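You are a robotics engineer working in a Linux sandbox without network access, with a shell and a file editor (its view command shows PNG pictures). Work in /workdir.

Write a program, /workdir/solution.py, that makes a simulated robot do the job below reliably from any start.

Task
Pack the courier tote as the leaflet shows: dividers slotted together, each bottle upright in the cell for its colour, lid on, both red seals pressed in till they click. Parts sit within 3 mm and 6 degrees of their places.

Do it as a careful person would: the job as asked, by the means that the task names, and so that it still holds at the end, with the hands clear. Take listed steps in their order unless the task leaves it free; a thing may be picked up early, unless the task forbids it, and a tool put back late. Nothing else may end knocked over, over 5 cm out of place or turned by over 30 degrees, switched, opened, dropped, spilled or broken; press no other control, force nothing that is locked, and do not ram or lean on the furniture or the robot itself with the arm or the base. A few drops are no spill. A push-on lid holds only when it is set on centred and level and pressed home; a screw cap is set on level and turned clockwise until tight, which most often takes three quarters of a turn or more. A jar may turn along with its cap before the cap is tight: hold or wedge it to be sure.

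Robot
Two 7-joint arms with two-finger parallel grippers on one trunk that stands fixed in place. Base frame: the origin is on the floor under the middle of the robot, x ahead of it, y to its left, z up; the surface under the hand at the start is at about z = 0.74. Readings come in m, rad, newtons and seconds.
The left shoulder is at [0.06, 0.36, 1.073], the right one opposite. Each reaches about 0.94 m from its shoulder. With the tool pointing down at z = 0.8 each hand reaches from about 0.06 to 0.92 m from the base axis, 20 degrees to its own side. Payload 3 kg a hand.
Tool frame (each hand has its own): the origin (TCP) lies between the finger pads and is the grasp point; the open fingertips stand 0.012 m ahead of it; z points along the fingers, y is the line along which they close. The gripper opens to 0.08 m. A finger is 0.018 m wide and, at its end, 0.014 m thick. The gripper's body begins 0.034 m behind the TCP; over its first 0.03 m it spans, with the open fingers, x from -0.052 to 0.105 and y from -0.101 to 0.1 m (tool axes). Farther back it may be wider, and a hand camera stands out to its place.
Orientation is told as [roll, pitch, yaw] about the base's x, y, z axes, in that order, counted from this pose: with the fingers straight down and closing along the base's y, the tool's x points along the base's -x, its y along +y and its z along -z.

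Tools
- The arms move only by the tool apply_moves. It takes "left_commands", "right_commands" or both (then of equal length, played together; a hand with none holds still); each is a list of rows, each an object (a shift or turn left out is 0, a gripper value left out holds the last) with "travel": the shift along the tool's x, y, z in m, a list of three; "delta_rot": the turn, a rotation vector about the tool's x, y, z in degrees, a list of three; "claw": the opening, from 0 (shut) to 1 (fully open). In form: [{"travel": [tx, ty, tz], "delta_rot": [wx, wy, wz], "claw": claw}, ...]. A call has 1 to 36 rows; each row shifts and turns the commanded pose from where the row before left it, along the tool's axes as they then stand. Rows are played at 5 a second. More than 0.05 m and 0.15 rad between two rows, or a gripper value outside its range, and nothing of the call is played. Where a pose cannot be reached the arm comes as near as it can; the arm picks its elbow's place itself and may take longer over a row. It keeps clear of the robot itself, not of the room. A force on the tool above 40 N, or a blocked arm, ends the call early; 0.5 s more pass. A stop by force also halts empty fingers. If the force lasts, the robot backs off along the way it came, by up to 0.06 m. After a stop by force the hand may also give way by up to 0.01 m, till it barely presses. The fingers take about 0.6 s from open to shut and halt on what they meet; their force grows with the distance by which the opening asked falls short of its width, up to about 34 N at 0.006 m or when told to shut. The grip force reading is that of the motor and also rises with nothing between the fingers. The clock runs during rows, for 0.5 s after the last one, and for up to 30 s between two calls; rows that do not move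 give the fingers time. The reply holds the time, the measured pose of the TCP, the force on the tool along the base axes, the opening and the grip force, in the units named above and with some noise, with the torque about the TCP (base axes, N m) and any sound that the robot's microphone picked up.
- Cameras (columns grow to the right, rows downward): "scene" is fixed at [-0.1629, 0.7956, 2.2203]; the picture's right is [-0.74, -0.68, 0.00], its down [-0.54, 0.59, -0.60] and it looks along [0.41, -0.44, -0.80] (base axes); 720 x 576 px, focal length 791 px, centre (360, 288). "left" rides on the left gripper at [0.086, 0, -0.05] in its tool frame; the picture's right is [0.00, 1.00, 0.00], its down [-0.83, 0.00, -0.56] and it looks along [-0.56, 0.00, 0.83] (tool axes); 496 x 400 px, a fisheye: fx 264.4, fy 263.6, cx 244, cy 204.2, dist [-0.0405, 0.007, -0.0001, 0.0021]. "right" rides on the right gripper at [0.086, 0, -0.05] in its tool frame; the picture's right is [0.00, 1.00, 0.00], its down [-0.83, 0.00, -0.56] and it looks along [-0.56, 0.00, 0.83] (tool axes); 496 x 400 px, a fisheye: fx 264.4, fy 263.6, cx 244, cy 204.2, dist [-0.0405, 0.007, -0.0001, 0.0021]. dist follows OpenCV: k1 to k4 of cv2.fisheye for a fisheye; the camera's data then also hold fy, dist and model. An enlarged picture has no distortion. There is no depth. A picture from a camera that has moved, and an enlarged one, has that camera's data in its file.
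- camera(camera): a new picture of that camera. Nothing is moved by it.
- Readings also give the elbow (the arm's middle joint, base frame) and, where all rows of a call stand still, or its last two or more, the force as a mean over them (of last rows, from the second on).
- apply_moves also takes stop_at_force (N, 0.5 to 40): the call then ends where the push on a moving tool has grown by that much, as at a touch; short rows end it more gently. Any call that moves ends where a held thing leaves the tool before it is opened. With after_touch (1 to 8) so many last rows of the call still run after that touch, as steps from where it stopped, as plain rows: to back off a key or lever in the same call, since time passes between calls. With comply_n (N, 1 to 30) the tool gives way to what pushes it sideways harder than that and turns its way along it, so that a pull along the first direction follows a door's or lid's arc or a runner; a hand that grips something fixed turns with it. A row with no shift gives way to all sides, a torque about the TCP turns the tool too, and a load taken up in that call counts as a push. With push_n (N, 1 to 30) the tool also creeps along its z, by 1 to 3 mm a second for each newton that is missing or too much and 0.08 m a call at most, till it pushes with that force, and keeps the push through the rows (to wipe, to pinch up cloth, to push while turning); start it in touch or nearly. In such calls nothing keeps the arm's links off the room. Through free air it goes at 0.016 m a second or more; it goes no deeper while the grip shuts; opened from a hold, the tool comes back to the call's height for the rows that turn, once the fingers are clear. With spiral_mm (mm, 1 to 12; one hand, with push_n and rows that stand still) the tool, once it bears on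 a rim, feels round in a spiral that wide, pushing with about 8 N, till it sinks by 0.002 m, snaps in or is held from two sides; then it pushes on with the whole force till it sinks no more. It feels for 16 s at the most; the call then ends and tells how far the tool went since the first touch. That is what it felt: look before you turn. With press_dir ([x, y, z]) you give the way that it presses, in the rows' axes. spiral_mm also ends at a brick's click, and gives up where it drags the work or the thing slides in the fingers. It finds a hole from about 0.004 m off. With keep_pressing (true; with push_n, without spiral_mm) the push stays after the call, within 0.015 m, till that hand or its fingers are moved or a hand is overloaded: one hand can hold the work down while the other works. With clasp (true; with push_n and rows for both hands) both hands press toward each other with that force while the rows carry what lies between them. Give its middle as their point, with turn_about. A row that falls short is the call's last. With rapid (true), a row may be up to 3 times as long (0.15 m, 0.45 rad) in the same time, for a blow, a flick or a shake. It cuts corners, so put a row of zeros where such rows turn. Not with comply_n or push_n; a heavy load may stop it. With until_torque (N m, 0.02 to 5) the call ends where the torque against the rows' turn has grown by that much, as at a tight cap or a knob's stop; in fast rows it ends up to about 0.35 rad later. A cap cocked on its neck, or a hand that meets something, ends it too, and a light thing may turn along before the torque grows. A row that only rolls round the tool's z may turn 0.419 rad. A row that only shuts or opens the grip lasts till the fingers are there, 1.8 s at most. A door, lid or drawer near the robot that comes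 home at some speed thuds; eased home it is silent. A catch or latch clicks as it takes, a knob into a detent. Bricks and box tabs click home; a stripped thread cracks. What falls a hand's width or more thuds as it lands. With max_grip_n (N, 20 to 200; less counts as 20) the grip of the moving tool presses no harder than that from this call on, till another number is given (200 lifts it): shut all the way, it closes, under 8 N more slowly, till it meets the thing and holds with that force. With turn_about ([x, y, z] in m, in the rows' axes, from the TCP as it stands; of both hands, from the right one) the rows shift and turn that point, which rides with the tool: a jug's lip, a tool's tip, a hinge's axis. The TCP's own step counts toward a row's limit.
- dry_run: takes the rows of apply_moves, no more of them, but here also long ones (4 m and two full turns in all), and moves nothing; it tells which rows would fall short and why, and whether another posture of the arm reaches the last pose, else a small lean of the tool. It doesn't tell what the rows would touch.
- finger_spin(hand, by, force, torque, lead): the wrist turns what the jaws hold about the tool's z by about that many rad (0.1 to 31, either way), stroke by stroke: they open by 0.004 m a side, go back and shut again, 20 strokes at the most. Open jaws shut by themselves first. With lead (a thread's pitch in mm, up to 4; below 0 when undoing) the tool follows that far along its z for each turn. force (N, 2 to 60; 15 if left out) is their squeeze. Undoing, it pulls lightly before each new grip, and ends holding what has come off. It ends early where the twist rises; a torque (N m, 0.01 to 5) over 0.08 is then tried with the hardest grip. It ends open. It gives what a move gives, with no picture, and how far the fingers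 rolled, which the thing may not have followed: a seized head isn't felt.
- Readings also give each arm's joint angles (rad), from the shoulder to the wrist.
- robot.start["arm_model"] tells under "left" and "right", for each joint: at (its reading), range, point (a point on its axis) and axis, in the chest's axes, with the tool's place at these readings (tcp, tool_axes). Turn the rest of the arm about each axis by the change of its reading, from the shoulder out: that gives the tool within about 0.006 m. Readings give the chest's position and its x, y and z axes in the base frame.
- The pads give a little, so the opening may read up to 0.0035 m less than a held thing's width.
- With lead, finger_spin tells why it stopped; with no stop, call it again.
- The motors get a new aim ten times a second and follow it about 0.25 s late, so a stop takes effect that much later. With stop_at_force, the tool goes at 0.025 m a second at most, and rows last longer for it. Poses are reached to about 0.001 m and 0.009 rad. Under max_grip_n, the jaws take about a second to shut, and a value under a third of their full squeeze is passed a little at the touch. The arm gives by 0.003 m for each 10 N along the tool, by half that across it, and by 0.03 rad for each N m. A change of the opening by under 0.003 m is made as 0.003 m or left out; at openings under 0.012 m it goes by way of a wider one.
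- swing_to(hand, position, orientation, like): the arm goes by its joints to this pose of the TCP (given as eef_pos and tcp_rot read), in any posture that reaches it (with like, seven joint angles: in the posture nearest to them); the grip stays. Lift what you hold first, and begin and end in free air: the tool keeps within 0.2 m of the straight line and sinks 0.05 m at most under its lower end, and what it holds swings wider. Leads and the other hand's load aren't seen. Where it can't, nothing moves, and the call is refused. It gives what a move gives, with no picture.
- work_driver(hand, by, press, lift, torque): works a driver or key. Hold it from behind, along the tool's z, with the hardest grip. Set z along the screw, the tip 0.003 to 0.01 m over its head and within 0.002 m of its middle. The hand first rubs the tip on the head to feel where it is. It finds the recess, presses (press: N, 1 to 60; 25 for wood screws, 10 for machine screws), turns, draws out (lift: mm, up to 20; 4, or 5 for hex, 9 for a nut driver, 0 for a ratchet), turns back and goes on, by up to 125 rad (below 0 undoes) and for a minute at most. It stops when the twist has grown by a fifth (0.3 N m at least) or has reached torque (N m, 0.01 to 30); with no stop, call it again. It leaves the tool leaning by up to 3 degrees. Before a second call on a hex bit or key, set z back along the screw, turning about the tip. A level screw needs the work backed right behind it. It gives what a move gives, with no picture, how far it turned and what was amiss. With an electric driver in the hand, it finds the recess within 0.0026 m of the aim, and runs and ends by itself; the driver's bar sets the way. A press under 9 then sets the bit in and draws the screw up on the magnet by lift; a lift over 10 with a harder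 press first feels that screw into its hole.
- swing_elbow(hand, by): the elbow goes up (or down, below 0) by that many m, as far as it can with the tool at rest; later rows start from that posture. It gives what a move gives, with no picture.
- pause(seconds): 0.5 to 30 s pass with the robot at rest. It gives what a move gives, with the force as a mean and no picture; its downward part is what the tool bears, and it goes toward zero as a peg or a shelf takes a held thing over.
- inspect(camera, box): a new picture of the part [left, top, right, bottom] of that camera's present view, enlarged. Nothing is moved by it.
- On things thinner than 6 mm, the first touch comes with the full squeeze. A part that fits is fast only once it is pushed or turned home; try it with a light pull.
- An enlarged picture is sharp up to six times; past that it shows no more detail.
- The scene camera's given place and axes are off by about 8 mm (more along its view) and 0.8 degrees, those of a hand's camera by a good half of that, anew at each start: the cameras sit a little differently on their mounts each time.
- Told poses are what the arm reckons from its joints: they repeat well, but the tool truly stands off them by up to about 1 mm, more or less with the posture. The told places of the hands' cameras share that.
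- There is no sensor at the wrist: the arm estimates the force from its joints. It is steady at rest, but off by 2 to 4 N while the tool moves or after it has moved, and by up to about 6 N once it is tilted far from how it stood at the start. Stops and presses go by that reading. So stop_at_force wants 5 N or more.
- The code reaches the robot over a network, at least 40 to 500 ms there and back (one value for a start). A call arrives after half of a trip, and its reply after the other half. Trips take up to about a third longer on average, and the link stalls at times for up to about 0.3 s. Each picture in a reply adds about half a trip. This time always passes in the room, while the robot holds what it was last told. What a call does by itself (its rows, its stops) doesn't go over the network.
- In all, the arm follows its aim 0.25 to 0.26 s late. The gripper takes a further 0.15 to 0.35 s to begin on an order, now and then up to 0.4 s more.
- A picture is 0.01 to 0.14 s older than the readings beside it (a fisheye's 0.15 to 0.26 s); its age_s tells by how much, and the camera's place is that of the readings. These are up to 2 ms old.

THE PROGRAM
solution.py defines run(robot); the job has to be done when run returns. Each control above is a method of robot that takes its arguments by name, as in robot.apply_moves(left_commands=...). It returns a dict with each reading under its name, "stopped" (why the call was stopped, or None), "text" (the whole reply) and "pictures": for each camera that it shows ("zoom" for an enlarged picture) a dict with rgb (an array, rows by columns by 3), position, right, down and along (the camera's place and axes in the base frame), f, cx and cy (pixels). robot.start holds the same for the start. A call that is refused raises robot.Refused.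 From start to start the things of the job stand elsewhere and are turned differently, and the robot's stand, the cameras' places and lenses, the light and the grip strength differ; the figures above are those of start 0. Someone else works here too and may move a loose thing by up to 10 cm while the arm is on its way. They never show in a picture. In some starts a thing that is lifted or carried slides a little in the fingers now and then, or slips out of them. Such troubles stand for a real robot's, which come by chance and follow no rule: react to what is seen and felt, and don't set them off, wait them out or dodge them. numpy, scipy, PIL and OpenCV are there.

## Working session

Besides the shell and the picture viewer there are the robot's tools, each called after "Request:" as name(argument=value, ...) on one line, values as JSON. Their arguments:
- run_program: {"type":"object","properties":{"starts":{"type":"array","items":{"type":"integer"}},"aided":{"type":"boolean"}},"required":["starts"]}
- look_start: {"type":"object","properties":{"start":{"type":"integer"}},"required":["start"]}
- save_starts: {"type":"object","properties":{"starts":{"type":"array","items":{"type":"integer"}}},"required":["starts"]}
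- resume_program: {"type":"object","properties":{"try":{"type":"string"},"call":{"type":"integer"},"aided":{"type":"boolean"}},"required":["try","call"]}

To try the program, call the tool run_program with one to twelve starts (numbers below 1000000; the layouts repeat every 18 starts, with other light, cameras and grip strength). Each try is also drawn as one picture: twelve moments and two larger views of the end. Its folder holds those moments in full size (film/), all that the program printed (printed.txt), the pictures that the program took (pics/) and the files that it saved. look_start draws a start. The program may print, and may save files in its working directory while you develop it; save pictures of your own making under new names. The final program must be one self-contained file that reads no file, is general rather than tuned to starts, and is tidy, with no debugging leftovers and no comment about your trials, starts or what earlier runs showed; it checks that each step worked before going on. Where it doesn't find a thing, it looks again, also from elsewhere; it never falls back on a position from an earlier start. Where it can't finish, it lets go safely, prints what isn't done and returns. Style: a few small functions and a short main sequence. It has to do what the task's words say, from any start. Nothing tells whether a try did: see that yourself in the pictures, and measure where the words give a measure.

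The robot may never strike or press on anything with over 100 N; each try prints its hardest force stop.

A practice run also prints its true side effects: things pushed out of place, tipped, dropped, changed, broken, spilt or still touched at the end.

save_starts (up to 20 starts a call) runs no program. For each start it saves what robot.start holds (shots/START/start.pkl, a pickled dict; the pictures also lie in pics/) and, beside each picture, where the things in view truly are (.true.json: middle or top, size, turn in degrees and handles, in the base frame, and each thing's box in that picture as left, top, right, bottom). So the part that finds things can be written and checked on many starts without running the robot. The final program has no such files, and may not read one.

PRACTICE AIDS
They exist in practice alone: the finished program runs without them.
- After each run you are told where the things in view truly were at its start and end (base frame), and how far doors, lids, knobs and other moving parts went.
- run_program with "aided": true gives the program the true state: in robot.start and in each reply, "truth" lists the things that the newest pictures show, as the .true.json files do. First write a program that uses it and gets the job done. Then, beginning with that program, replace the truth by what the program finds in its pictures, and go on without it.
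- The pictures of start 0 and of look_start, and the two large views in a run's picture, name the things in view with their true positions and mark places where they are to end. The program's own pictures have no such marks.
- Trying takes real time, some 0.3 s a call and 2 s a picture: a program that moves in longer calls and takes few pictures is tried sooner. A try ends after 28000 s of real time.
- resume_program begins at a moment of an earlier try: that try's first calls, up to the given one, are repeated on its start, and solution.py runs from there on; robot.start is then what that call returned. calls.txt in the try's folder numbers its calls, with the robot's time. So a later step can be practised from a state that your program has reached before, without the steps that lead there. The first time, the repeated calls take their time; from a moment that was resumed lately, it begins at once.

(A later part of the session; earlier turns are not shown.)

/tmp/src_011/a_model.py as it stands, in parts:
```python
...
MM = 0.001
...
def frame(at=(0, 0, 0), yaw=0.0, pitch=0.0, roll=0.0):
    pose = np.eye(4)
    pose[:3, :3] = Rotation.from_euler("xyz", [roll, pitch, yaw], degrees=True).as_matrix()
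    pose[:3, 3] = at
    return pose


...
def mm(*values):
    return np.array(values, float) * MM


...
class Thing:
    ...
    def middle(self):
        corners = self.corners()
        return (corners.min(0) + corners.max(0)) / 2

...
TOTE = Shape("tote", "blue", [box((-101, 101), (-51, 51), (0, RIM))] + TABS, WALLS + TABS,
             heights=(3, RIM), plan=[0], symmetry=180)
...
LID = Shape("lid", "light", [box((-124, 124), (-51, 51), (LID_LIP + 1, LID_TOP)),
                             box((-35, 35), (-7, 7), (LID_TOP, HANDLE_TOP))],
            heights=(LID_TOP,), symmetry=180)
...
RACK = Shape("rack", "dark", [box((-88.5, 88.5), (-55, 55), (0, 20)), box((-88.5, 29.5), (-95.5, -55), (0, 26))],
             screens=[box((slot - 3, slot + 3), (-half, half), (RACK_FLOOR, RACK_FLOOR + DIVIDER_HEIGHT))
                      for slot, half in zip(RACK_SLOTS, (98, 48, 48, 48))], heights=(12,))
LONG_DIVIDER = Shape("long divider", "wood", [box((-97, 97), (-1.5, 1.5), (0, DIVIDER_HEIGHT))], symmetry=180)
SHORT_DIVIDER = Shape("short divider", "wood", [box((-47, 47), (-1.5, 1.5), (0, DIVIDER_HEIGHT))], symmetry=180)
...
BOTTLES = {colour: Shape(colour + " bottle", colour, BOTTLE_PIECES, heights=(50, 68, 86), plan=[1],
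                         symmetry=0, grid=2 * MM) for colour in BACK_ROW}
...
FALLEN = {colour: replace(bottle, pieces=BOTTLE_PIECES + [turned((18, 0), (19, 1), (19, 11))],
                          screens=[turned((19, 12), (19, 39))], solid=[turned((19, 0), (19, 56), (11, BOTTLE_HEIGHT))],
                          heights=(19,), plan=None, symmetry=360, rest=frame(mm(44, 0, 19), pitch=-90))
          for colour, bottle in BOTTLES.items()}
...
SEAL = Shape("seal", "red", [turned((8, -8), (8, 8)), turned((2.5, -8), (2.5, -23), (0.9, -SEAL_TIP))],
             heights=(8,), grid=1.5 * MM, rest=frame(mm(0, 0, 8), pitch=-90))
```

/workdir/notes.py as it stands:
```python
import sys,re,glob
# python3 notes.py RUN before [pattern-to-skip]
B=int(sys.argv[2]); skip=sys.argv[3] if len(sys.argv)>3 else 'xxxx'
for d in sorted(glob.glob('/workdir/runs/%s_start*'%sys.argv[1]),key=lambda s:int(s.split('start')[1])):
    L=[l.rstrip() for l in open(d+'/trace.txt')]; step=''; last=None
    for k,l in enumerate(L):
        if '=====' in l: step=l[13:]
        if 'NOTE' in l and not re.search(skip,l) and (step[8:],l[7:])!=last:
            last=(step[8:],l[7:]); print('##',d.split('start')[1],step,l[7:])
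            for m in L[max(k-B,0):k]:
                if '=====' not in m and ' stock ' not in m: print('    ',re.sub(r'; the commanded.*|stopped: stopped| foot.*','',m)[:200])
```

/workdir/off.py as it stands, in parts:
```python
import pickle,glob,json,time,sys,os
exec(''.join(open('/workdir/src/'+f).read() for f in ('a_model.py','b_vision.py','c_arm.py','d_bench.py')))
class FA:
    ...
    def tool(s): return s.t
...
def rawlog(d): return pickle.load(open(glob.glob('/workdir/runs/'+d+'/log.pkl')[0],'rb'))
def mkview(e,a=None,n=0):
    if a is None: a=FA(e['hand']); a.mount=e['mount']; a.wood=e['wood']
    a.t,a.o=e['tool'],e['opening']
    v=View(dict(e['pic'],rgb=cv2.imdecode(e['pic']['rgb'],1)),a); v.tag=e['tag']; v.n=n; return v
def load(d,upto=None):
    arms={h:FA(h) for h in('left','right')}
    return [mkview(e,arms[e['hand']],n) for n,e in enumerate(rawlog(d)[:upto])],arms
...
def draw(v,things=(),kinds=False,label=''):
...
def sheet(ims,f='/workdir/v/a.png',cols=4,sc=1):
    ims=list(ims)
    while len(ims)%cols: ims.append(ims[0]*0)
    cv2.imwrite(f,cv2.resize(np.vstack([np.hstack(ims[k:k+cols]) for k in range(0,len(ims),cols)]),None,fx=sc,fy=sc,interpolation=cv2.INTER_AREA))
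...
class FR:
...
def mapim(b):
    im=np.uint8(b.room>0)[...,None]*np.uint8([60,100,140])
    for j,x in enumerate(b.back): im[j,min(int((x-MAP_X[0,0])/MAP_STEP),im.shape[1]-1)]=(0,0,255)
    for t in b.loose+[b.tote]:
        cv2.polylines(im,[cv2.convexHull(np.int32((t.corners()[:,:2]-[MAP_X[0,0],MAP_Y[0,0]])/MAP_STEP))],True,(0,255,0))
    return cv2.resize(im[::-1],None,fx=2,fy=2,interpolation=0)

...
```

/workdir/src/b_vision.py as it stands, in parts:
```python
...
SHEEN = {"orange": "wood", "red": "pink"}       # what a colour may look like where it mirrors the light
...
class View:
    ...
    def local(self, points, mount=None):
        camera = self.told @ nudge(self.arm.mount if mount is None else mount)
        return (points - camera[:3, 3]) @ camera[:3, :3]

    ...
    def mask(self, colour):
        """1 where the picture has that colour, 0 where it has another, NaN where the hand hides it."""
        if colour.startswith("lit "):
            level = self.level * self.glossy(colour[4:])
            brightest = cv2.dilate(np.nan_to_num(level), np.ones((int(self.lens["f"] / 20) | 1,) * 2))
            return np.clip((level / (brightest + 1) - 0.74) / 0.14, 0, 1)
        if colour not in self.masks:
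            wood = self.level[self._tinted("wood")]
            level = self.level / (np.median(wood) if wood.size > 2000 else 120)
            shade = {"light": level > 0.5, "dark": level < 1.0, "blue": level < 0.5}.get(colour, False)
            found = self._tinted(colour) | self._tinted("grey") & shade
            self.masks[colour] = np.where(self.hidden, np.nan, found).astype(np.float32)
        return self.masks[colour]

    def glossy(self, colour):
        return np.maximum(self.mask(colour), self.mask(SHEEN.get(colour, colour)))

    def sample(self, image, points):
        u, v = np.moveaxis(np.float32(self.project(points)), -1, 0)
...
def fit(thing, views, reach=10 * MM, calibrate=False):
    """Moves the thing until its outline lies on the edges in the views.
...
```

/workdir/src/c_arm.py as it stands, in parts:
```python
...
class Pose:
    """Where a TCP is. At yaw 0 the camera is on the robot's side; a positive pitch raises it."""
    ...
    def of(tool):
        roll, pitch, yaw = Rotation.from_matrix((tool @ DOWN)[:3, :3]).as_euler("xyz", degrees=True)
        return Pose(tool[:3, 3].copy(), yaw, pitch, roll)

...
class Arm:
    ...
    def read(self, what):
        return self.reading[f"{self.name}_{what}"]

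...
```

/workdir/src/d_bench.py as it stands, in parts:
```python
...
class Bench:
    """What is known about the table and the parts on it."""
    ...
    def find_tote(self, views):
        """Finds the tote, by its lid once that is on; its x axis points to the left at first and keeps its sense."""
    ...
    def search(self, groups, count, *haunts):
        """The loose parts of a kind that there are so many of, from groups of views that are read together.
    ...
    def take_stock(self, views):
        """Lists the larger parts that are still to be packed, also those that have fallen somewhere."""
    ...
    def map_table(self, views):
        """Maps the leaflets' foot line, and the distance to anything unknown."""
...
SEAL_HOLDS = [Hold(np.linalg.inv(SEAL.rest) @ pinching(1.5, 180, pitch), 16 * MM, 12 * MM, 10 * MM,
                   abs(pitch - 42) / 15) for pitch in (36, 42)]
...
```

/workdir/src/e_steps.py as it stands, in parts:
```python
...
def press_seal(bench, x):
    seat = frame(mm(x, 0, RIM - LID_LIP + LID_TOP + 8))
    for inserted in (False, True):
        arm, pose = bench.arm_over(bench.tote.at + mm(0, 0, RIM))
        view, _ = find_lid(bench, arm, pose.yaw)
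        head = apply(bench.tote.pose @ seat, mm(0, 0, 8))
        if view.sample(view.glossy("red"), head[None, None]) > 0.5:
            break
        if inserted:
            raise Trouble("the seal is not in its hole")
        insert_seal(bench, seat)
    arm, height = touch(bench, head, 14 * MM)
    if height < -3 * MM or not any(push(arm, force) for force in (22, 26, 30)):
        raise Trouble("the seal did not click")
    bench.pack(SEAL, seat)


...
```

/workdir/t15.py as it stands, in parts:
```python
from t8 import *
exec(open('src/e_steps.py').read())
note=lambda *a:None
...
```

View /workdir/v/a.png

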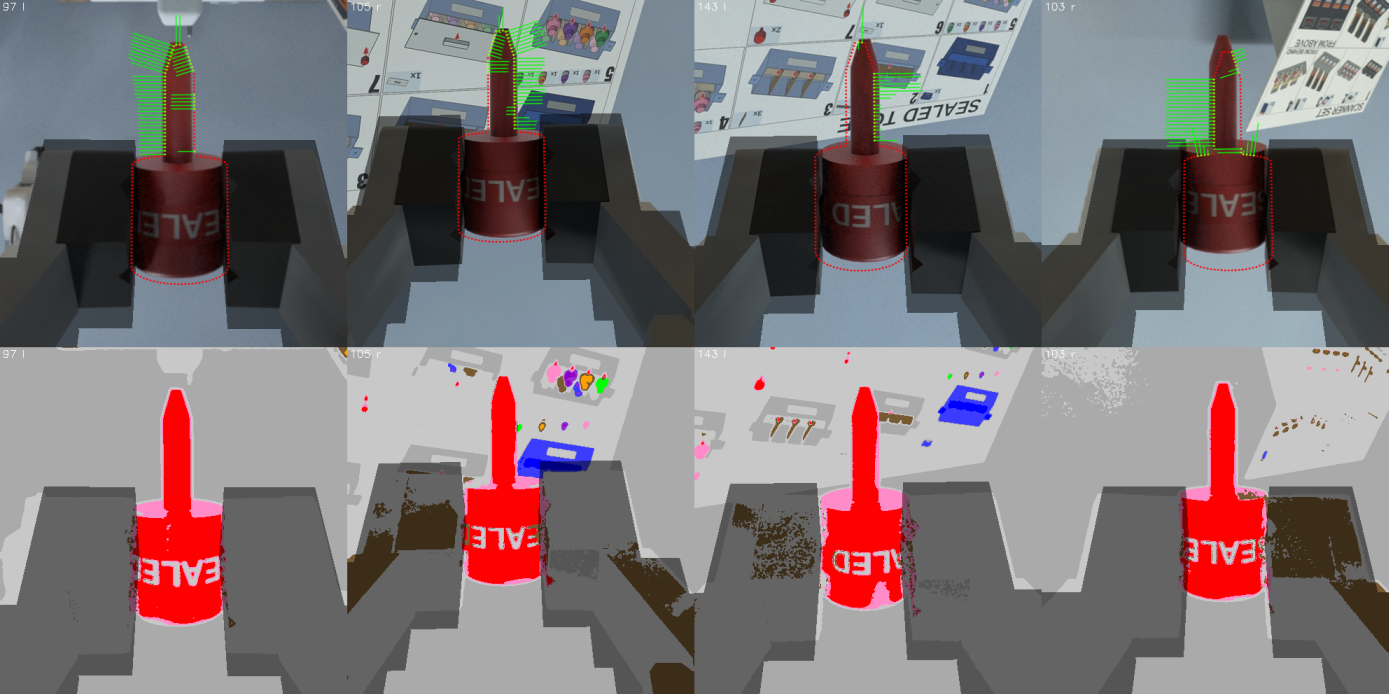

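```bash
cd /workdir && python3 - <<'EOF'
def sub(f,a,b):
    s=open('src/'+f).read(); assert s.count(a)==1,(f,a,s.count(a)); open('src/'+f,'w').write(s.replace(a,b))
sub('b_vision.py','''    def glossy(self, colour):
        return np.maximum(self.mask(colour), self.mask(SHEEN.get(colour, colour)))

''','')
sub('b_vision.py','''        if colour.startswith("lit "):
            level = self.level * self.glossy(colour[4:])
''','''        how, _, plain = colour.rpartition(" ")
        if how == "glossy":
            return np.maximum(self.mask(plain), self.mask(SHEEN.get(plain, plain)))
        if how == "lit":
            level = self.level * self.mask("glossy " + plain)
''')
sub('e_steps.py','view.glossy("red")','view.mask("glossy red")')
EOF
cat > t26.py <<'EOF'
from off import *
import re,ast
C=[]
for d in sorted(glob.glob('runs/01[4-9]_start*')):
    L=None; lines=open(d+'/trace.txt').read().split('\n')
    for k,l in enumerate(lines):
        m=re.search(r'(gripped|brought) #(\d+) \[.*?\] y(\S+) p(\S+) r\S+ w \S+ expect (\[.*?\]) top (\S+) TRUE red seal (\[.*?\])',l)
        if not m: continue
        p=float(m[4])
        if m[1]=='gripped': hold=min(SEAL_HOLDS,key=lambda h:abs(Pose.of(SEAL.rest@h.tool).pitch-p)); continue
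        if p>-40 or 'measure' not in lines[k+1]: continue
        if L is None: L=rawlog(d.split('/')[1])
        n=int(m[2])+1; v=mkview(L[n],n=n)
        t=Thing(SEAL,v.tool@np.linalg.inv(hold.tool)); e=np.array(ast.literal_eval(m[5]))/1000
        C.append((d[5:],L[n],n,frame(e-t.middle)@t.pose,np.array(ast.literal_eval(m[7]))/1000,frame(yaw=float(m[3]))[:3,:3]))
pickle.dump(C,open('/tmp/inhand.pkl','wb'))
EOF
cat > t27.py <<'EOF'
from off import *
G=replace(SEAL,colour='glossy red'); E=[]; ims=[]
for run,e,n,pose,tr,R in pickle.load(open('/tmp/inhand.pkl','rb')):
    v=mkview(e,n=n); t=Thing(G,pose,spread=(0.01,0.01,0.01,0,0,0)); e0=t.middle; fit(t,[v],8*MM)
    out=[]
    for dx,dz in ((6,0),(-6,0),(0,6)):
        u=fit(Thing(G,frame(R@mm(dx,0,dz))@pose,spread=t.spread),[v],8*MM); out.append(np.linalg.norm(u.at-t.at)*1000)
    E.append((t.middle-tr)@R*1000)
    print(run[9:],n,np.round((tr-e0)@R*1000,1),np.round(E[-1],1),'%.2f'%t.seen,np.round(out,1))
    if np.abs(E[-1]).max()>1.5 or max(out)>1: ims.append(cv2.resize(draw(v,[t]),(496,496)))
print(np.mean(E,0),np.std(E,0))
if ims: sheet(ims[:8],sc=0.7)
EOF
python3 t26.py; python3 t27.py
```

```text
20 102 [-2.1  0.   0.3] [0.6 0.3 0.2] 1.02 [0. 0. 0.]
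20 114 [-0.5  0.4 -2.5] [1.2 0.3 0.5] 1.04 [ 0.   0.  40.9]
20 143 [ 0.   0.1 -0.6] [1.4 0.8 0.6] 1.06 [0. 0. 0.]
20 175 [ 0.2  0.6 -0.1] [1.  0.6 0.2] 1.02 [0. 0. 0.]
20 206 [ 0.3 -0.4  0.1] [1.3 1.1 0.5] 1.09 [0. 0. 0.]
20 238 [-0.4  0.3 -0.1] [0.9 0.3 0.6] 1.01 [0. 0. 0.]
20 269 [-0.2  0.1 -3. ] [0.8 0.5 0.5] 1.09 [ 0.   0.  10.2]
20 299 [-0.7  0.8 -0.1] [-0.5 -0.2 -0.5] 1.04 [0. 0. 0.]
20 328 [0.6 0.1 0.3] [-1.   0.2 -1.1] 1.02 [0. 0. 0.]
29 101 [ 1.  -0.9  0.2] [ 0.2  0.6 -0.6] 1.01 [ 0.   0.  17.7]
29 134 [ 0.2  0.5 -0.7] [ 0.4 -0.7  0.3] 1.02 [0. 0. 0.]
30 97 [-0.5 -0.1 -0.6] [ 0.5 -0.4  0.2] 1.01 [0. 0. 0.]
30 105 [ 0.1  0.  -0.7] [0.3 0.5 0. ] 1.01 [0. 0. 0.]
30 134 [-0.6 -0.2 -0.5] [0.1 0.4 0.1] 1.02 [0. 0. 0.]
30 160 [-1.  -0.2 -1.9] [0.5 0.6 0.2] 0.99 [0.  0.  9.3]
30 213 [-0.2 -0.2  0. ] [ 0.9 -0.3 -0.6] 1.01 [ 0.   0.  10.6]
30 249 [-1.   0.2 -1. ] [ 0.7 -0.7  0. ] 1.00 [0. 0. 0.]
36 103 [-0.5  0.5 -2.5] [-0.9 -1.4 -0.2] 1.03 [ 0.   0.  17.9]
36 130 [-1.3 -0.2 -0.6] [-0.8 -0.7 -0.8] 1.03 [0. 0. 0.]
36 155 [-0.2 -0.4 -2.7] [ 7.7 -0.7  2.3] 0.68 [ 8.5  8.5 20.3]
36 186 [-0.6 -0.  -0.9] [ 1.7 -0.1  0.6] 1.03 [0. 0. 0.]
36 198 [-0.5  0.2 -0.6] [ 1.3 -0.2  0.3] 1.03 [0. 0. 0.]
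37 146 [ 0.6 -0.   0.6] [0.3 0.4 0.4] 1.02 [0. 0. 0.]
37 176 [-0.7 -0.3  1.3] [ 0.1  0.8 -0.5] 1.04 [0. 0. 0.]
40 205 [-0.5  0.2 -1.6] [ 0.5 -1.   0. ] 1.03 [ 0.   0.  10.5]
40 230 [-0.4  0.4 -1.8] [-0.6 -0.   0.1] 0.95 [ 0.  12.6 12.4]
40 379 [-1.4  0.4 -0.4] [ 1.1 -0.1  0.8] 1.01 [0. 0. 0.]
45 102 [ 0.2 -0.1  0.2] [ 1.5 -0.3  1.2] 1.04 [0. 0. 0.]
45 114 [-2.1  0.2 -0.8] [1.3 0.1 0.7] 1.05 [0. 0. 0.]
49 100 [ 0.3 -0.4  0. ] [0.4 1.4 0.7] 1.10 [0. 0. 0.]
49 138 [ 0.6 -1.2 -0.6] [-1.3  1.2 -0.4] 1.00 [0. 0. 0.]
50 101 [ 0.3 -0.2  0.9] [-0.5  0.1 -0.4] 1.04 [0. 0. 0.]
50 113 [-0.4 -0.3 -0.4] [0.9 1.2 0.8] 1.00 [0. 0. 0.]
[0.67195798 0.1445007  0.20357408] [1.46606042 0.64975527 0.63575212]
```

```bash
cd /workdir && cat > t28.py <<'EOF'
from off import *
G=replace(SEAL,colour='glossy red'); E=[]
for run,e,n,pose,tr,R in pickle.load(open('/tmp/inhand.pkl','rb')):
    v=mkview(e,n=n); out=[]
    for dx,dz in ((0,0),(6,0),(0,6),(-6,3)):
        p=frame(R@mm(dx,0,dz))@pose
        t=max((fit(Thing(G,frame(mm(0,0,-s))@p,spread=(0.01,0.01,0.01,0,0,0)),[v],4*MM) for s in (0,3,6,9)),key=lambda t:t.seen)
        out.append([*((t.middle-tr)@R*1000),t.seen])
    E.append(out)
E=np.array(E); print(E.mean(0).round(2),E.std(0).round(2),np.abs(E).max(0).round(2),E[...,3].min(0),sep='\n')
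EOF
python3 t28.py
```

```text
[[0.41 0.15 0.12 1.02]
 [0.41 0.15 0.12 1.02]
 [0.41 0.15 0.12 1.03]
 [0.4  0.15 0.12 1.03]]
[[0.79 0.64 0.53 0.04]
 [0.79 0.64 0.53 0.04]
 [0.8  0.64 0.53 0.04]
 [0.79 0.64 0.53 0.04]]
[[1.68 1.4  1.24 1.1 ]
 [1.68 1.4  1.24 1.1 ]
 [1.68 1.39 1.24 1.11]
 [1.68 1.39 1.24 1.11]]
[0.92079208 0.91089109 0.92079208 0.92079208]
```

```bash
cd /workdir && python3 notes.py 014 5 'slipped|did not go in' | cut -c1-250 | head -90; grep -h "SHORT\|swung" runs/014_start*/trace.txt | cut -c1-200 | head -30
```

```text
## 24 call 285 pack_bottle ('orange', -25.0, -25.0) NOTE no hand can bring the orange bottle to its place
      389.1   call 245 apply_moves  in row 4 (left hand): the held thing left the tool
      389.1 NOTE the part slipped out of the fingers
      433.3 joints [-0.3, 0.4, 0.9, 1.7, -0.4, 1.2, 0.8] [-0.8, -0.4, 0.2, 2.5, 0.1, 1.0, -0.7]
## 29 call 505 press_seal (-113,) NOTE the seal is not where it was
      739.4 joints [-0.6, -0.4, -0.1, 2.5, -0.0, 1.0, -0.6] [-0.2, -0.4, -0.4, 2.5, -0.2, 1.0, -0.5]
      744.2 measure #103 lid [424.2, -3.5, 832.0] yaw 150.16 moved [-2.0, -0.7, 0.0] 0.08 seen 1.00 TRUE tote lid [425.0, -3.0, 845.0] yaw -30.0 tilt 0 z [0.832, 0.859]
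      744.2 plan left seal score 3.84 [699.7, 363.4, 754.8] y-109.2 p-9.0 r0.0 -> [699.7, -83.7, 754.8] y-45.0 p-9.0 r-0.0
      753.2 measure #104 seal [700.4, 363.3, 748.0] yaw 71.00 moved [0.9, 0.3, 0.0] 0.21 seen 0.97 TRUE red seal [704.0, 373.0, 748.0] yaw -109.0 tilt 91 z [0.74, 0.756]
      758.2 measure #105 seal [700.4, 363.3, 748.0] yaw 70.99 moved [-0.0, 0.0, 0.0] -0.01 seen 0.48 TRUE red seal [807.0, 389.0, 748.0] yaw -109.0 tilt 91 z [0.737, 0.759]
## 30 call 715 press_seal (-113,) NOTE the right camera can't get close enough
     1213.8 joints [0.3, 0.4, 0.1, 1.5, -0.0, 1.2, -0.2] [0.5, -0.8, -1.1, 2.5, -0.7, 1.2, -0.1]
     1223.7 measure #185 lid [677.0, 152.8, 832.0] yaw 86.97 moved [0.4, -0.4, 0.0] 0.02 seen 0.98 TRUE tote lid [677.0, 153.0, 845.0] yaw 87.0 tilt 0 z [0.832, 0.859]
     1223.7 plan right seal score 3.71 [493.2, 324.1, 756.4] y186.6 p42.0 r0.0 -> [674.8, 32.4, 859.0] y117.0 p-48.0 r0.0
## 30 call 760 press_seal (-113,) NOTE the right arm did not get to its place
     1326.6 lowered off [0.3, -0.5, 18.5] [-0.3, -0.01, 0.06] F [-0.8, -1.3, 0.7]
     1326.6 NOTE the seal did not go in
     1338.4 brought #216 [500.1, 324.2, 826.6] y-174.0 p41.8 r-0.2 w 14.6 expect [505.7, 323.8, 798.5] top 806.5 TRUE red seal [512.0, 325.0, 817.0] yaw -87.0 tilt 91 z [0.808, 0.827]
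     1344.8 lowered off [-0.1, -0.8, -1.4] [0.41, 0.23, 0.11] F [-1.1, -1.2, 1.0]
     1372.2   call 815 SHORT right row 4 (row 4: joint 1 at its end (1 is at the shoulder); short by 0.039 m and 0.052 rad) [2.855, -1.023, -1.611, 1.508, -1.023, 1.566, 0.955]
## 30 call 853 press_seal (-113,) NOTE the left arm did not get to its place
     1467.2 slide [-10.7  -0.    6.5]
     1473.2   call 881 apply_moves  in row 4 (left hand): the force on the tool changed by as much as was asked
     1473.2 lowered off [-0.3, 0.0, 16.0] [0.03, -0.18, -0.11] F [-0.8, -2.4, 2.2]
     1473.2 NOTE the seal did not go in
     1488.5   call 887 SHORT left  row 24 (row 24: joint 6 at its end (1 is at the shoulder); short by 0.006 m and 0.0 rad) [1.36, 0.265, -1.19, 2.915, 0.024, -0.571, -2.775]
## 36 call 623 press_seal (113,) NOTE the seal is not in its hole
     1064.5 brought #154 [430.6, 152.0, 899.2] y-11.0 p-48.2 r0.1 w 14.8 expect [439.3, 150.3, 886.7] top 904.7 TRUE red seal [439.0, 150.0, 884.0] yaw 178.0 tilt 1 z [0.866, 0.902]
     1064.5 measure #155 seal [455.6, 145.9, 899.2] yaw 132.29 moved [16.3, -4.4, 2.5] 0.00 seen 0.60 TRUE red seal [439.0, 150.0, 884.0] yaw 178.0 tilt 1 z [0.866, 0.902]
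     1064.5 slide [-13.1  -0.   10.8]
     1071.7 lowered off [-0.5, 0.2, -0.3] [0.41, -0.13, -0.52] F [-0.2, 1.2, 1.9]
     1079.6 measure #156 lid [503.6, 55.0, 832.0] yaw 124.22 moved [1.1, -1.3, 0.0] 0.11 seen 1.00 TRUE tote lid [503.0, 55.0, 845.0] yaw -56.0 tilt 0 z [0.832, 0.859]
## 37 call 562 press_seal (113,) NOTE the seal is not in its hole
      851.2 brought #145 [583.9, 77.7, 898.9] y-75.9 p-47.9 r-0.2 w 14.4 expect [585.9, 69.6, 886.4] top 904.4 TRUE red seal [586.0, 69.0, 887.0] yaw 102.0 tilt 1 z [0.869, 0.905]
      851.2 measure #146 seal [591.1, 52.6, 904.5] yaw 160.56 moved [5.2, -17.1, 8.1] 0.00 seen 0.54 TRUE red seal [586.0, 69.0, 887.0] yaw 102.0 tilt 1 z [0.869, 0.905]
      851.2 slide [-18.    0.    7.8]
      857.9 lowered off [-0.1, -0.1, 0.9] [0.24, 0.1, -0.23] F [-1.1, -0.5, 3.5]
      864.8 measure #147 lid [612.1, -39.5, 832.0] yaw 103.77 moved [-0.2, 0.1, 0.0] -0.02 seen 0.87 TRUE tote lid [611.0, -40.0, 845.0] yaw 104.0 tilt 0 z [0.832, 0.859]
## 37 call 696 press_seal (-113,) NOTE no hand can bring the seal to its place
     1002.5   call 696 apply_moves stopped: None ['heard: snap']
     1002.5 pushed 22 [0.5869 0.0713 0.8693] [-3.8, 4.3, 22.9]
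     1002.5 joints [0.7, 0.4, -0.2, 2.0, 0.1, 0.7, -0.1] [-0.5, -0.4, -0.1, 2.5, -0.0, 1.0, -0.6]
     1005.5 measure #178 lid [612.2, -39.3, 832.0] yaw 103.57 moved [-0.2, -0.1, 0.0] 0.02 seen 0.87 TRUE tote lid [612.0, -40.0, 845.0] yaw 104.0 tilt 0 z [0.832, 0.859]
## 37 call 1006 press_seal (-113,) NOTE no hand can bring the seal to its place
     1311.1 NOTE no hand can bring the seal to its place
     1353.5 joints [0.8, 0.5, -0.2, 1.4, 0.1, 1.2, 0.5] [-0.4, -0.4, -0.2, 2.5, -0.1, 1.0, -0.5]
     1363.1 measure #340 lid [612.3, -39.2, 832.0] yaw 103.57 moved [0.6, -0.4, 0.0] -0.08 seen 0.86 TRUE tote lid [612.0, -40.0, 845.0] yaw 104.0 tilt 0 z [0.832, 0.859]
## 40 call 869 press_seal (113,) NOTE the right arm did not get to its place
     1466.2 measure #252 lid [535.6, -0.5, 832.0] yaw 68.24 moved [-0.1, -0.2, 0.0] 0.02 seen 0.96 TRUE tote lid [536.0, 0.0, 845.0] yaw -112.0 tilt 0 z [0.832, 0.859]
     1475.5 measure #253 seal [703.3, -223.9, 748.0] yaw 1.37 moved [-0.8, -0.4, 0.0] -0.06 seen 0.92 TRUE red seal [715.0, -224.0, 748.0] yaw 96.0 tilt 91 z [0.739, 0.757]
     1482.1 measure #254 seal [703.6, -223.9, 748.0] yaw 1.36 moved [0.3, 0.0, 0.0] -0.01 seen 0.98 TRUE red seal [715.0, -224.0, 748.0] yaw 96.0 tilt 91 z [0.739, 0.757]
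     1489.0 gripped #255 [702.2, -224.1, 756.6] y181.3 p42.4 r0.4 w 14.6 expect [713.5, -224.1, 748.0] top 756.0 TRUE red seal [715.0, -223.0, 749.0] yaw 95.0 tilt 91 z [0.739, 0.758]
     1499.7   call 892 SHORT right row 27 (row 27: joint 1 at its end (1 is at the shoulder); short by 0.006 m and 0.052 rad) [2.855, -1.445, -1.573, 1.965, -2.25, 1.651, 1.719]
## 40 call 1008 press_seal (113,) NOTE the right arm did not get to its place
     1718.7 measure #299 lid [534.7, -0.2, 832.0] yaw 68.21 moved [-1.1, -0.1, 0.0] -0.01 seen 0.96 TRUE tote lid [536.0, 0.0, 845.0] yaw -112.0 tilt 0 z [0.832, 0.859]
     1723.6 measure #300 seal [703.0, -223.7, 748.0] yaw 1.88 moved [-0.6, -0.0, 0.0] -0.08 seen 0.92 TRUE red seal [715.0, -224.0, 748.0] yaw 96.0 tilt 91 z [0.739, 0.757]
     1730.2 measure #301 seal [703.5, -223.7, 748.0] yaw 1.90 moved [0.4, -0.0, 0.0] 0.02 seen 0.96 TRUE red seal [715.0, -224.0, 748.0] yaw 96.0 tilt 91 z [0.739, 0.757]
     1736.7 gripped #302 [701.6, -223.4, 756.1] y181.5 p41.5 r-0.3 w 14.6 expect [713.3, -223.3, 748.0] top 756.0 TRUE red seal [715.0, -222.0, 749.0] yaw 96.0 tilt 91 z [0.74, 0.758]
     1744.0   call 1031 SHORT right row 12 (row 12: joint 1 at its end (1 is at the shoulder); short by 0.024 m and 0.122 rad) [2.859, -1.435, -1.621, 1.304, -0.812, 1.564, -1.587]
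## 40 call 1077 press_seal (113,) NOTE the right arm did not get to its place
     1837.9 measure #322 lid [535.6, -0.4, 832.0] yaw 68.27 moved [-0.3, -0.2, 0.0] 0.04 seen 0.96 TRUE tote lid [536.0, 0.0, 845.0] yaw -112.0 tilt 0 z [0.832, 0.859]
     1846.6 measure #323 seal [702.9, -223.4, 748.0] yaw 2.17 moved [-0.5, -0.1, 0.0] -0.29 seen 0.98 TRUE red seal [714.0, -223.0, 748.0] yaw 96.0 tilt 91 z [0.739, 0.757]
     1852.6 measure #324 seal [702.9, -223.4, 748.0] yaw 2.13 moved [0.0, -0.0, 0.0] -0.04 seen 0.98 TRUE red seal [714.0, -223.0, 748.0] yaw 96.0 tilt 91 z [0.739, 0.757]
     1859.3 gripped #325 [700.8, -223.9, 756.5] y182.2 p41.7 r0.2 w 14.6 expect [712.8, -223.8, 748.1] top 756.1 TRUE red seal [714.0, -223.0, 749.0] yaw 96.0 tilt 91 z [0.739, 0.758]
     1869.8   call 1100 SHORT right row 27 (row 27: joint 1 at its end (1 is at the shoulder); short by 0.006 m and 0.052 rad) [2.855, -1.401, -1.593, 1.967, -2.232, 1.627, 1.747]
## 40 call 1148 press_seal (113,) NOTE the right arm did not get to its place
     1965.9 measure #347 lid [535.4, -0.5, 832.0] yaw 68.25 moved [-0.5, -0.5, 0.0] 0.04 seen 1.00 TRUE tote lid [536.0, 0.0, 845.0] yaw -112.0 tilt 0 z [0.832, 0.859]
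     1975.1 measure #348 seal [705.2, -222.4, 748.0] yaw 2.38 moved [-0.7, -0.4, 0.0] 0.10 seen 0.89 TRUE red seal [717.0, -222.0, 748.0] yaw 97.0 tilt 91 z [0.739, 0.757]
     1981.2 measure #349 seal [705.5, -222.3, 748.0] yaw 2.36 moved [0.3, 0.1, 0.0] -0.02 seen 0.93 TRUE red seal [717.0, -222.0, 748.0] yaw 97.0 tilt 91 z [0.739, 0.757]
     1987.8 gripped #350 [703.4, -222.1, 756.3] y182.0 p42.1 r-0.5 w 14.8 expect [715.3, -222.0, 748.0] top 756.0 TRUE red seal [717.0, -221.0, 750.0] yaw 108.0 tilt 91 z [0.741, 0.758]
     1998.3   call 1171 SHORT right row 27 (row 27: joint 1 at its end (1 is at the shoulder); short by 0.003 m and 0.035 rad) [2.859, -1.292, -1.627, 1.871, -1.965, 1.606, 1.82]
## 44 call 286 pack_bottle ('orange', -25.0, -25.0) NOTE no hand can bring the orange bottle to its place
      380.8   call 248 apply_moves  in row 4 (right hand): the held thing left the tool
      380.8 NOTE the part slipped out of the fingers
      419.0 joints [0.4, 0.4, 0.4, 1.6, -0.2, 1.2, 0.9] [-0.6, -0.4, -0.1, 2.5, -0.0, 1.0, -0.6]
## 44 call 470 pack_bottle ('orange', -25.0, -25.0) NOTE the left arm did not get to its place
      720.0 joints [1.4, 0.4, -0.8, 1.7, 0.3, 1.1, 1.3] [-0.1, -0.4, -0.5, 2.5, -0.2, 1.0, -0.4]
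      720.0 NOTE no hand can bring the orange bottle to its place
      774.5   call 499 SHORT left  row 7 (row 7: joint 1 at its end (1 is at the shoulder); short by 0.007 m and 0.0 rad) [2.857, -1.152, -1.593, 1.105, -1.119, 1.796, 0.862]
      777.9   call 504 SHORT left  row 5 (row 5: joint 1 at its end (1 is at the shoulder); short by 0.011 m and 0.0 rad) [2.855, -1.04, -1.625, 1.517, -1.023, 1.553, 1.215]
## 49 call 491 press_seal (-113,) NOTE the seal is not where it was
      786.9 measure #102 lid [678.1, 103.6, 832.0] yaw 90.36 moved [0.5, -0.1, 0.0] -0.10 seen 0.96 TRUE tote lid [677.0, 103.0, 845.0] yaw 90.0 tilt 0 z [0.832, 0.859]
      786.9 plan left seal score 3.35 [576.3, 506.6, 756.4] y-157.5 p42.0 r0.0 -> [670.7, -7.3, 859.0] y-14.6 p-48.0 r0.0
      789.6 measure #103 lid [678.0, 103.8, 832.0] yaw 90.37 moved [-0.1, 0.2, 0.0] 0.01 seen 0.97 TRUE tote lid [677.0, 103.0, 845.0] yaw 90.0 tilt 0 z [0.832, 0.859]
      796.5 measure #104 seal [578.4, 507.5, 748.0] yaw 22.16 moved [0.2, 0.1, 0.0] -0.32 seen 0.92 TRUE red seal [587.0, 511.0, 748.0] yaw -158.0 tilt 91 z [0.74, 0.756]
      801.8 measure #105 seal [578.3, 507.5, 748.0] yaw 22.16 moved [-0.0, -0.0, 0.0] -0.01 seen 0.46 TRUE red seal [488.0, 516.0, 748.0] yaw 43.0 tilt 91 z [0.739, 0.757]
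## 51 call 228 pack_bottle ('pink', 75.0, -25.0) NOTE the pink bottle is not where it was
      341.6 joints [0.1, 0.4, 0.4, 1.5, -0.2, 1.2, 0.6] [-0.7, -0.4, 0.1, 2.5, 0.0, 1.0, -0.7]
      341.6 plan right pink bottle score 3.72 [571.5, -390.3, 761.8] y81.7 p-20.0 r0.0 -> [433.9, -393.9, 761.8] y135.0 p-20.0 r0.0
      369.8 measure #62 pink bottle [550.7, -406.2, 759.0] yaw -112.65 moved [-18.8, -3.0, 0.0] -14.36 seen 0.05 TRUE pink bottle [578.0, -310.0, 783.0] yaw 34.0 tilt 0 z [0.74, 0.827]
 739.4 swung right [-0.241, -0.386, -0.361, 2.534, -0.157, 0.974, -0.49]
1372.2   call 815 SHORT right row 4 (row 4: joint 1 at its end (1 is at the shoulder); short by 0.039 m and 0.052 rad) [2.855, -1.023, -1.611, 1.508, -1.023, 1.566, 0.955]
1488.5   call 887 SHORT left  row 24 (row 24: joint 6 at its end (1 is at the shoulder); short by 0.006 m and 0.0 rad) [1.36, 0.265, -1.19, 2.915, 0.024, -0.571, -2.775]
1493.0   call 891 SHORT left  row 3 (row 3: joint 6 at its end (1 is at the shoulder); short by 0.005 m and 0.0 rad) [1.361, 0.279, -1.203, 2.916, -0.01, -0.574, -2.751]
 882.4 swung right [-0.049, -0.421, -0.546, 2.531, -0.255, 0.993, -0.41]
 956.8   call 581 SHORT right row 10 (row 10: the arm would meet the robot's body; short by 0.021 m and 0.017 rad) [-1.623, 1.08, 2.014, 2.855, -1.494, 1.023, 1.272]
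1001.8 swung right [-0.044, -0.421, -0.548, 2.531, -0.262, 0.993, -0.41]
1238.0 swung left [-0.042, -0.422, -0.553, 2.531, -0.258, 0.99, -0.414]
1499.7   call 892 SHORT right row 27 (row 27: joint 1 at its end (1 is at the shoulder); short by 0.006 m and 0.052 rad) [2.855, -1.445, -1.573, 1.965, -2.25, 1.651, 1.719]
1624.9   call 961 SHORT right row 28 (row 28: joint 1 at its end (1 is at the shoulder); short by 0.012 m and 0.14 rad) [2.855, -1.328, -1.602, 1.874, -1.99, 1.639, 1.817]
1744.0   call 1031 SHORT right row 12 (row 12: joint 1 at its end (1 is at the shoulder); short by 0.024 m and 0.122 rad) [2.859, -1.435, -1.621, 1.304, -0.812, 1.564, -1.587]
1869.8   call 1100 SHORT right row 27 (row 27: joint 1 at its end (1 is at the shoulder); short by 0.006 m and 0.052 rad) [2.855, -1.401, -1.593, 1.967, -2.232, 1.627, 1.747]
1998.3   call 1171 SHORT right row 27 (row 27: joint 1 at its end (1 is at the shoulder); short by 0.003 m and 0.035 rad) [2.859, -1.292, -1.627, 1.871, -1.965, 1.606, 1.82]
 774.5   call 499 SHORT left  row 7 (row 7: joint 1 at its end (1 is at the shoulder); short by 0.007 m and 0.0 rad) [2.857, -1.152, -1.593, 1.105, -1.119, 1.796, 0.862]
 777.9   call 504 SHORT left  row 5 (row 5: joint 1 at its end (1 is at the shoulder); short by 0.011 m and 0.0 rad) [2.855, -1.04, -1.625, 1.517, -1.023, 1.553, 1.215]
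```

```bash
cd /workdir && for s in 37 40 51; do grep "=====\|left the tool\|stock" runs/014_start$s/trace.txt | grep -B1 -A1 "left the tool" | grep -v "^--" | cut -c1-120 | grep "=====" ; done; grep "stock" runs/014_start51/trace.txt | sed -n 2,3p | cut -c1-900; cat > t29.py <<'EOF'
from off import *
import re,ast
def state(run,which):
    """the bench as it was after the which-th survey"""
    s=int(run.split('start')[1]); L=rawlog(run); lines=open('runs/'+run+'/trace.txt').read().split('\n')
    ks=[k for k,l in enumerate(lines) if ' stock ' in l]; k=ks[which]; t1=float(lines[k].split()[0])
    t0=max([float(l.split()[0]) for l in lines[:k] if 'NOTE' in l] or [0])
    vs=[mkview(e,n=n) for n,e in enumerate(L) if t0<e['t']<=t1]; sv=[v for v in vs if 'dist' in v.lens][2:]
    b=Bench(FR(s)); b.calibrated=True
    m=[re.search(r'measure #\d+ (?:tote|lid) (\[.*?\]) yaw (\S+)',l) for l in lines[:k] if 'measure' in l and (' tote ' in l[:30] or ' lid ' in l[:30])]
    m0=[x for x in m if ' tote ' in x[0]][-1]
    b.tote=Thing(TOTE,frame(np.array(ast.literal_eval(m0[1]))/1000,float(m0[2])))
    done=list(dict.fromkeys(l.split(None,4)[4] for l in lines[:k] if '=====' in l))[:-1]
    for d in done:
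        name,a=d.split(None,1); a=ast.literal_eval(a)
        if name=='pack_divider': b.slots.remove(a[0]); b.seats.append(Thing(LONG_DIVIDER if a[0]==66 else SHORT_DIVIDER,frame(mm(a[1],0,4),0 if a[0]==66 else 90)))
        if name=='pack_bottle': b.seats.append(Thing(BOTTLES[a[0]],frame(mm(a[1],a[2],4))))
        if name=='close_lid': b.seats.append(Thing(LID,frame(mm(0,0,92))))
        if name=='press_seal': b.seats.append(Thing(SEAL,frame(mm(a[0],0,109))))
    b.find_tote(sv); b.take_stock(sv); b.map_table(sv); b.loose+=b.search([[v] for v in vs if 'dist' not in v.lens],2,(SEAL,0),(SEAL,20),(SEAL,101))
    return b,sv
if __name__=='__main__':
    ims=[]; maps=[]
    for run,w in (('014_start24',1),('014_start44',1),('014_start51',1),('014_start37',-1)):
        b,sv=state(run,w); print(run,[(t.shape.name,np.round(t.middle,3).tolist(),round(t.yaw),round(t.seen,2)) for t in b.loose if t.middle[2]<0.79 and t.shape not in (RACK,LID)])
        f=[t for t in b.loose if t.shape in FALLEN.values()] or b.of(SEAL)
        v=min(sv,key=lambda v:np.linalg.norm(v.local(f[0].middle))); ims.append(draw(v,f)); maps.append(cv2.resize(mapim(b)[100:596,:410],(410,496)))
    sheet(ims+[cv2.copyMakeBorder(m,0,0,0,86,0) for m in maps],sc=0.8)
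EOF
python3 t29.py
```

```text
 353.2 ===== call 232 pack_bottle ('orange', -25.0, -25.0)
 508.9 ===== call 350 pack_bottle ('green', 75.0, 25.0)
 359.4 ===== call 202 pack_bottle ('purple', 25.0, -25.0)
 585.4 ===== call 338 pack_bottle ('green', -75.0, -25.0)
 657.4 ===== call 392 pack_bottle ('green', -75.0, -25.0)
 962.8 ===== call 571 pack_bottle ('pink', -75.0, 25.0)
 276.9 ===== call 172 pack_bottle ('pink', 75.0, -25.0)
 341.6 stock [('rack', [0.647, 0.361, 0.753], 0.98), ('lid', [0.753, 0.107, 0.757], 1.0), ('pink bottle', [0.578, -0.31, 0.804], 0.94), ('pink bottle', [0.574, -0.361, 0.759], 0.73), ('purple bottle', [0.703, -0.174, 0.804], 1.03), ('purple bottle', [0.611, -0.212, 0.804], 1.02), ('orange bottle', [0.416, -0.068, 0.804], 0.93), ('orange bottle', [0.506, 0.126, 0.804], 0.92), ('green bottle', [0.489, -0.206, 0.804], 1.05), ('green bottle', [0.736, -0.09, 0.804], 1.04), ('seal', [0.475, 0.078, 0.748], 0.95), ('seal', [0.453, 0.172, 0.748], 0.85)]
 408.2 stock [('rack', [0.647, 0.361, 0.753], 0.97), ('lid', [0.753, 0.107, 0.757], 1.0), ('pink bottle', [0.579, -0.31, 0.804], 0.93), ('pink bottle', [0.655, -0.236, 0.759], 0.64), ('purple bottle', [0.611, -0.212, 0.804], 1.0), ('purple bottle', [0.703, -0.174, 0.804], 1.0), ('orange bottle', [0.507, 0.126, 0.804], 0.99), ('orange bottle', [0.416, -0.068, 0.804], 0.96), ('green bottle', [0.736, -0.09, 0.804], 1.0), ('green bottle', [0.489, -0.207, 0.804], 0.99), ('seal', [0.475, 0.077, 0.748], 0.88), ('seal', [0.453, 0.172, 0.748], 0.85)]
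014_start24 [('orange bottle', [0.683, 0.096, 0.759], -60, np.float64(0.79)), ('seal', [0.481, 0.229, 0.748], 124, np.float64(0.96)), ('seal', [0.545, 0.3, 0.748], 52, np.float64(0.95))]
014_start44 [('orange bottle', [0.528, -0.393, 0.759], 110, np.float64(0.75)), ('seal', [0.555, 0.139, 0.748], 62, np.float64(0.98)), ('seal', [0.651, 0.124, 0.748], -175, np.float64(0.96))]
014_start51 [('pink bottle', [0.574, -0.361, 0.759], -98, np.float64(0.73)), ('seal', [0.475, 0.078, 0.748], -177, np.float64(0.95)), ('seal', [0.453, 0.172, 0.748], 144, np.float64(0.85))]
014_start37 [('seal', [0.554, 0.14, 0.748], -170, np.float64(0.96))]
```

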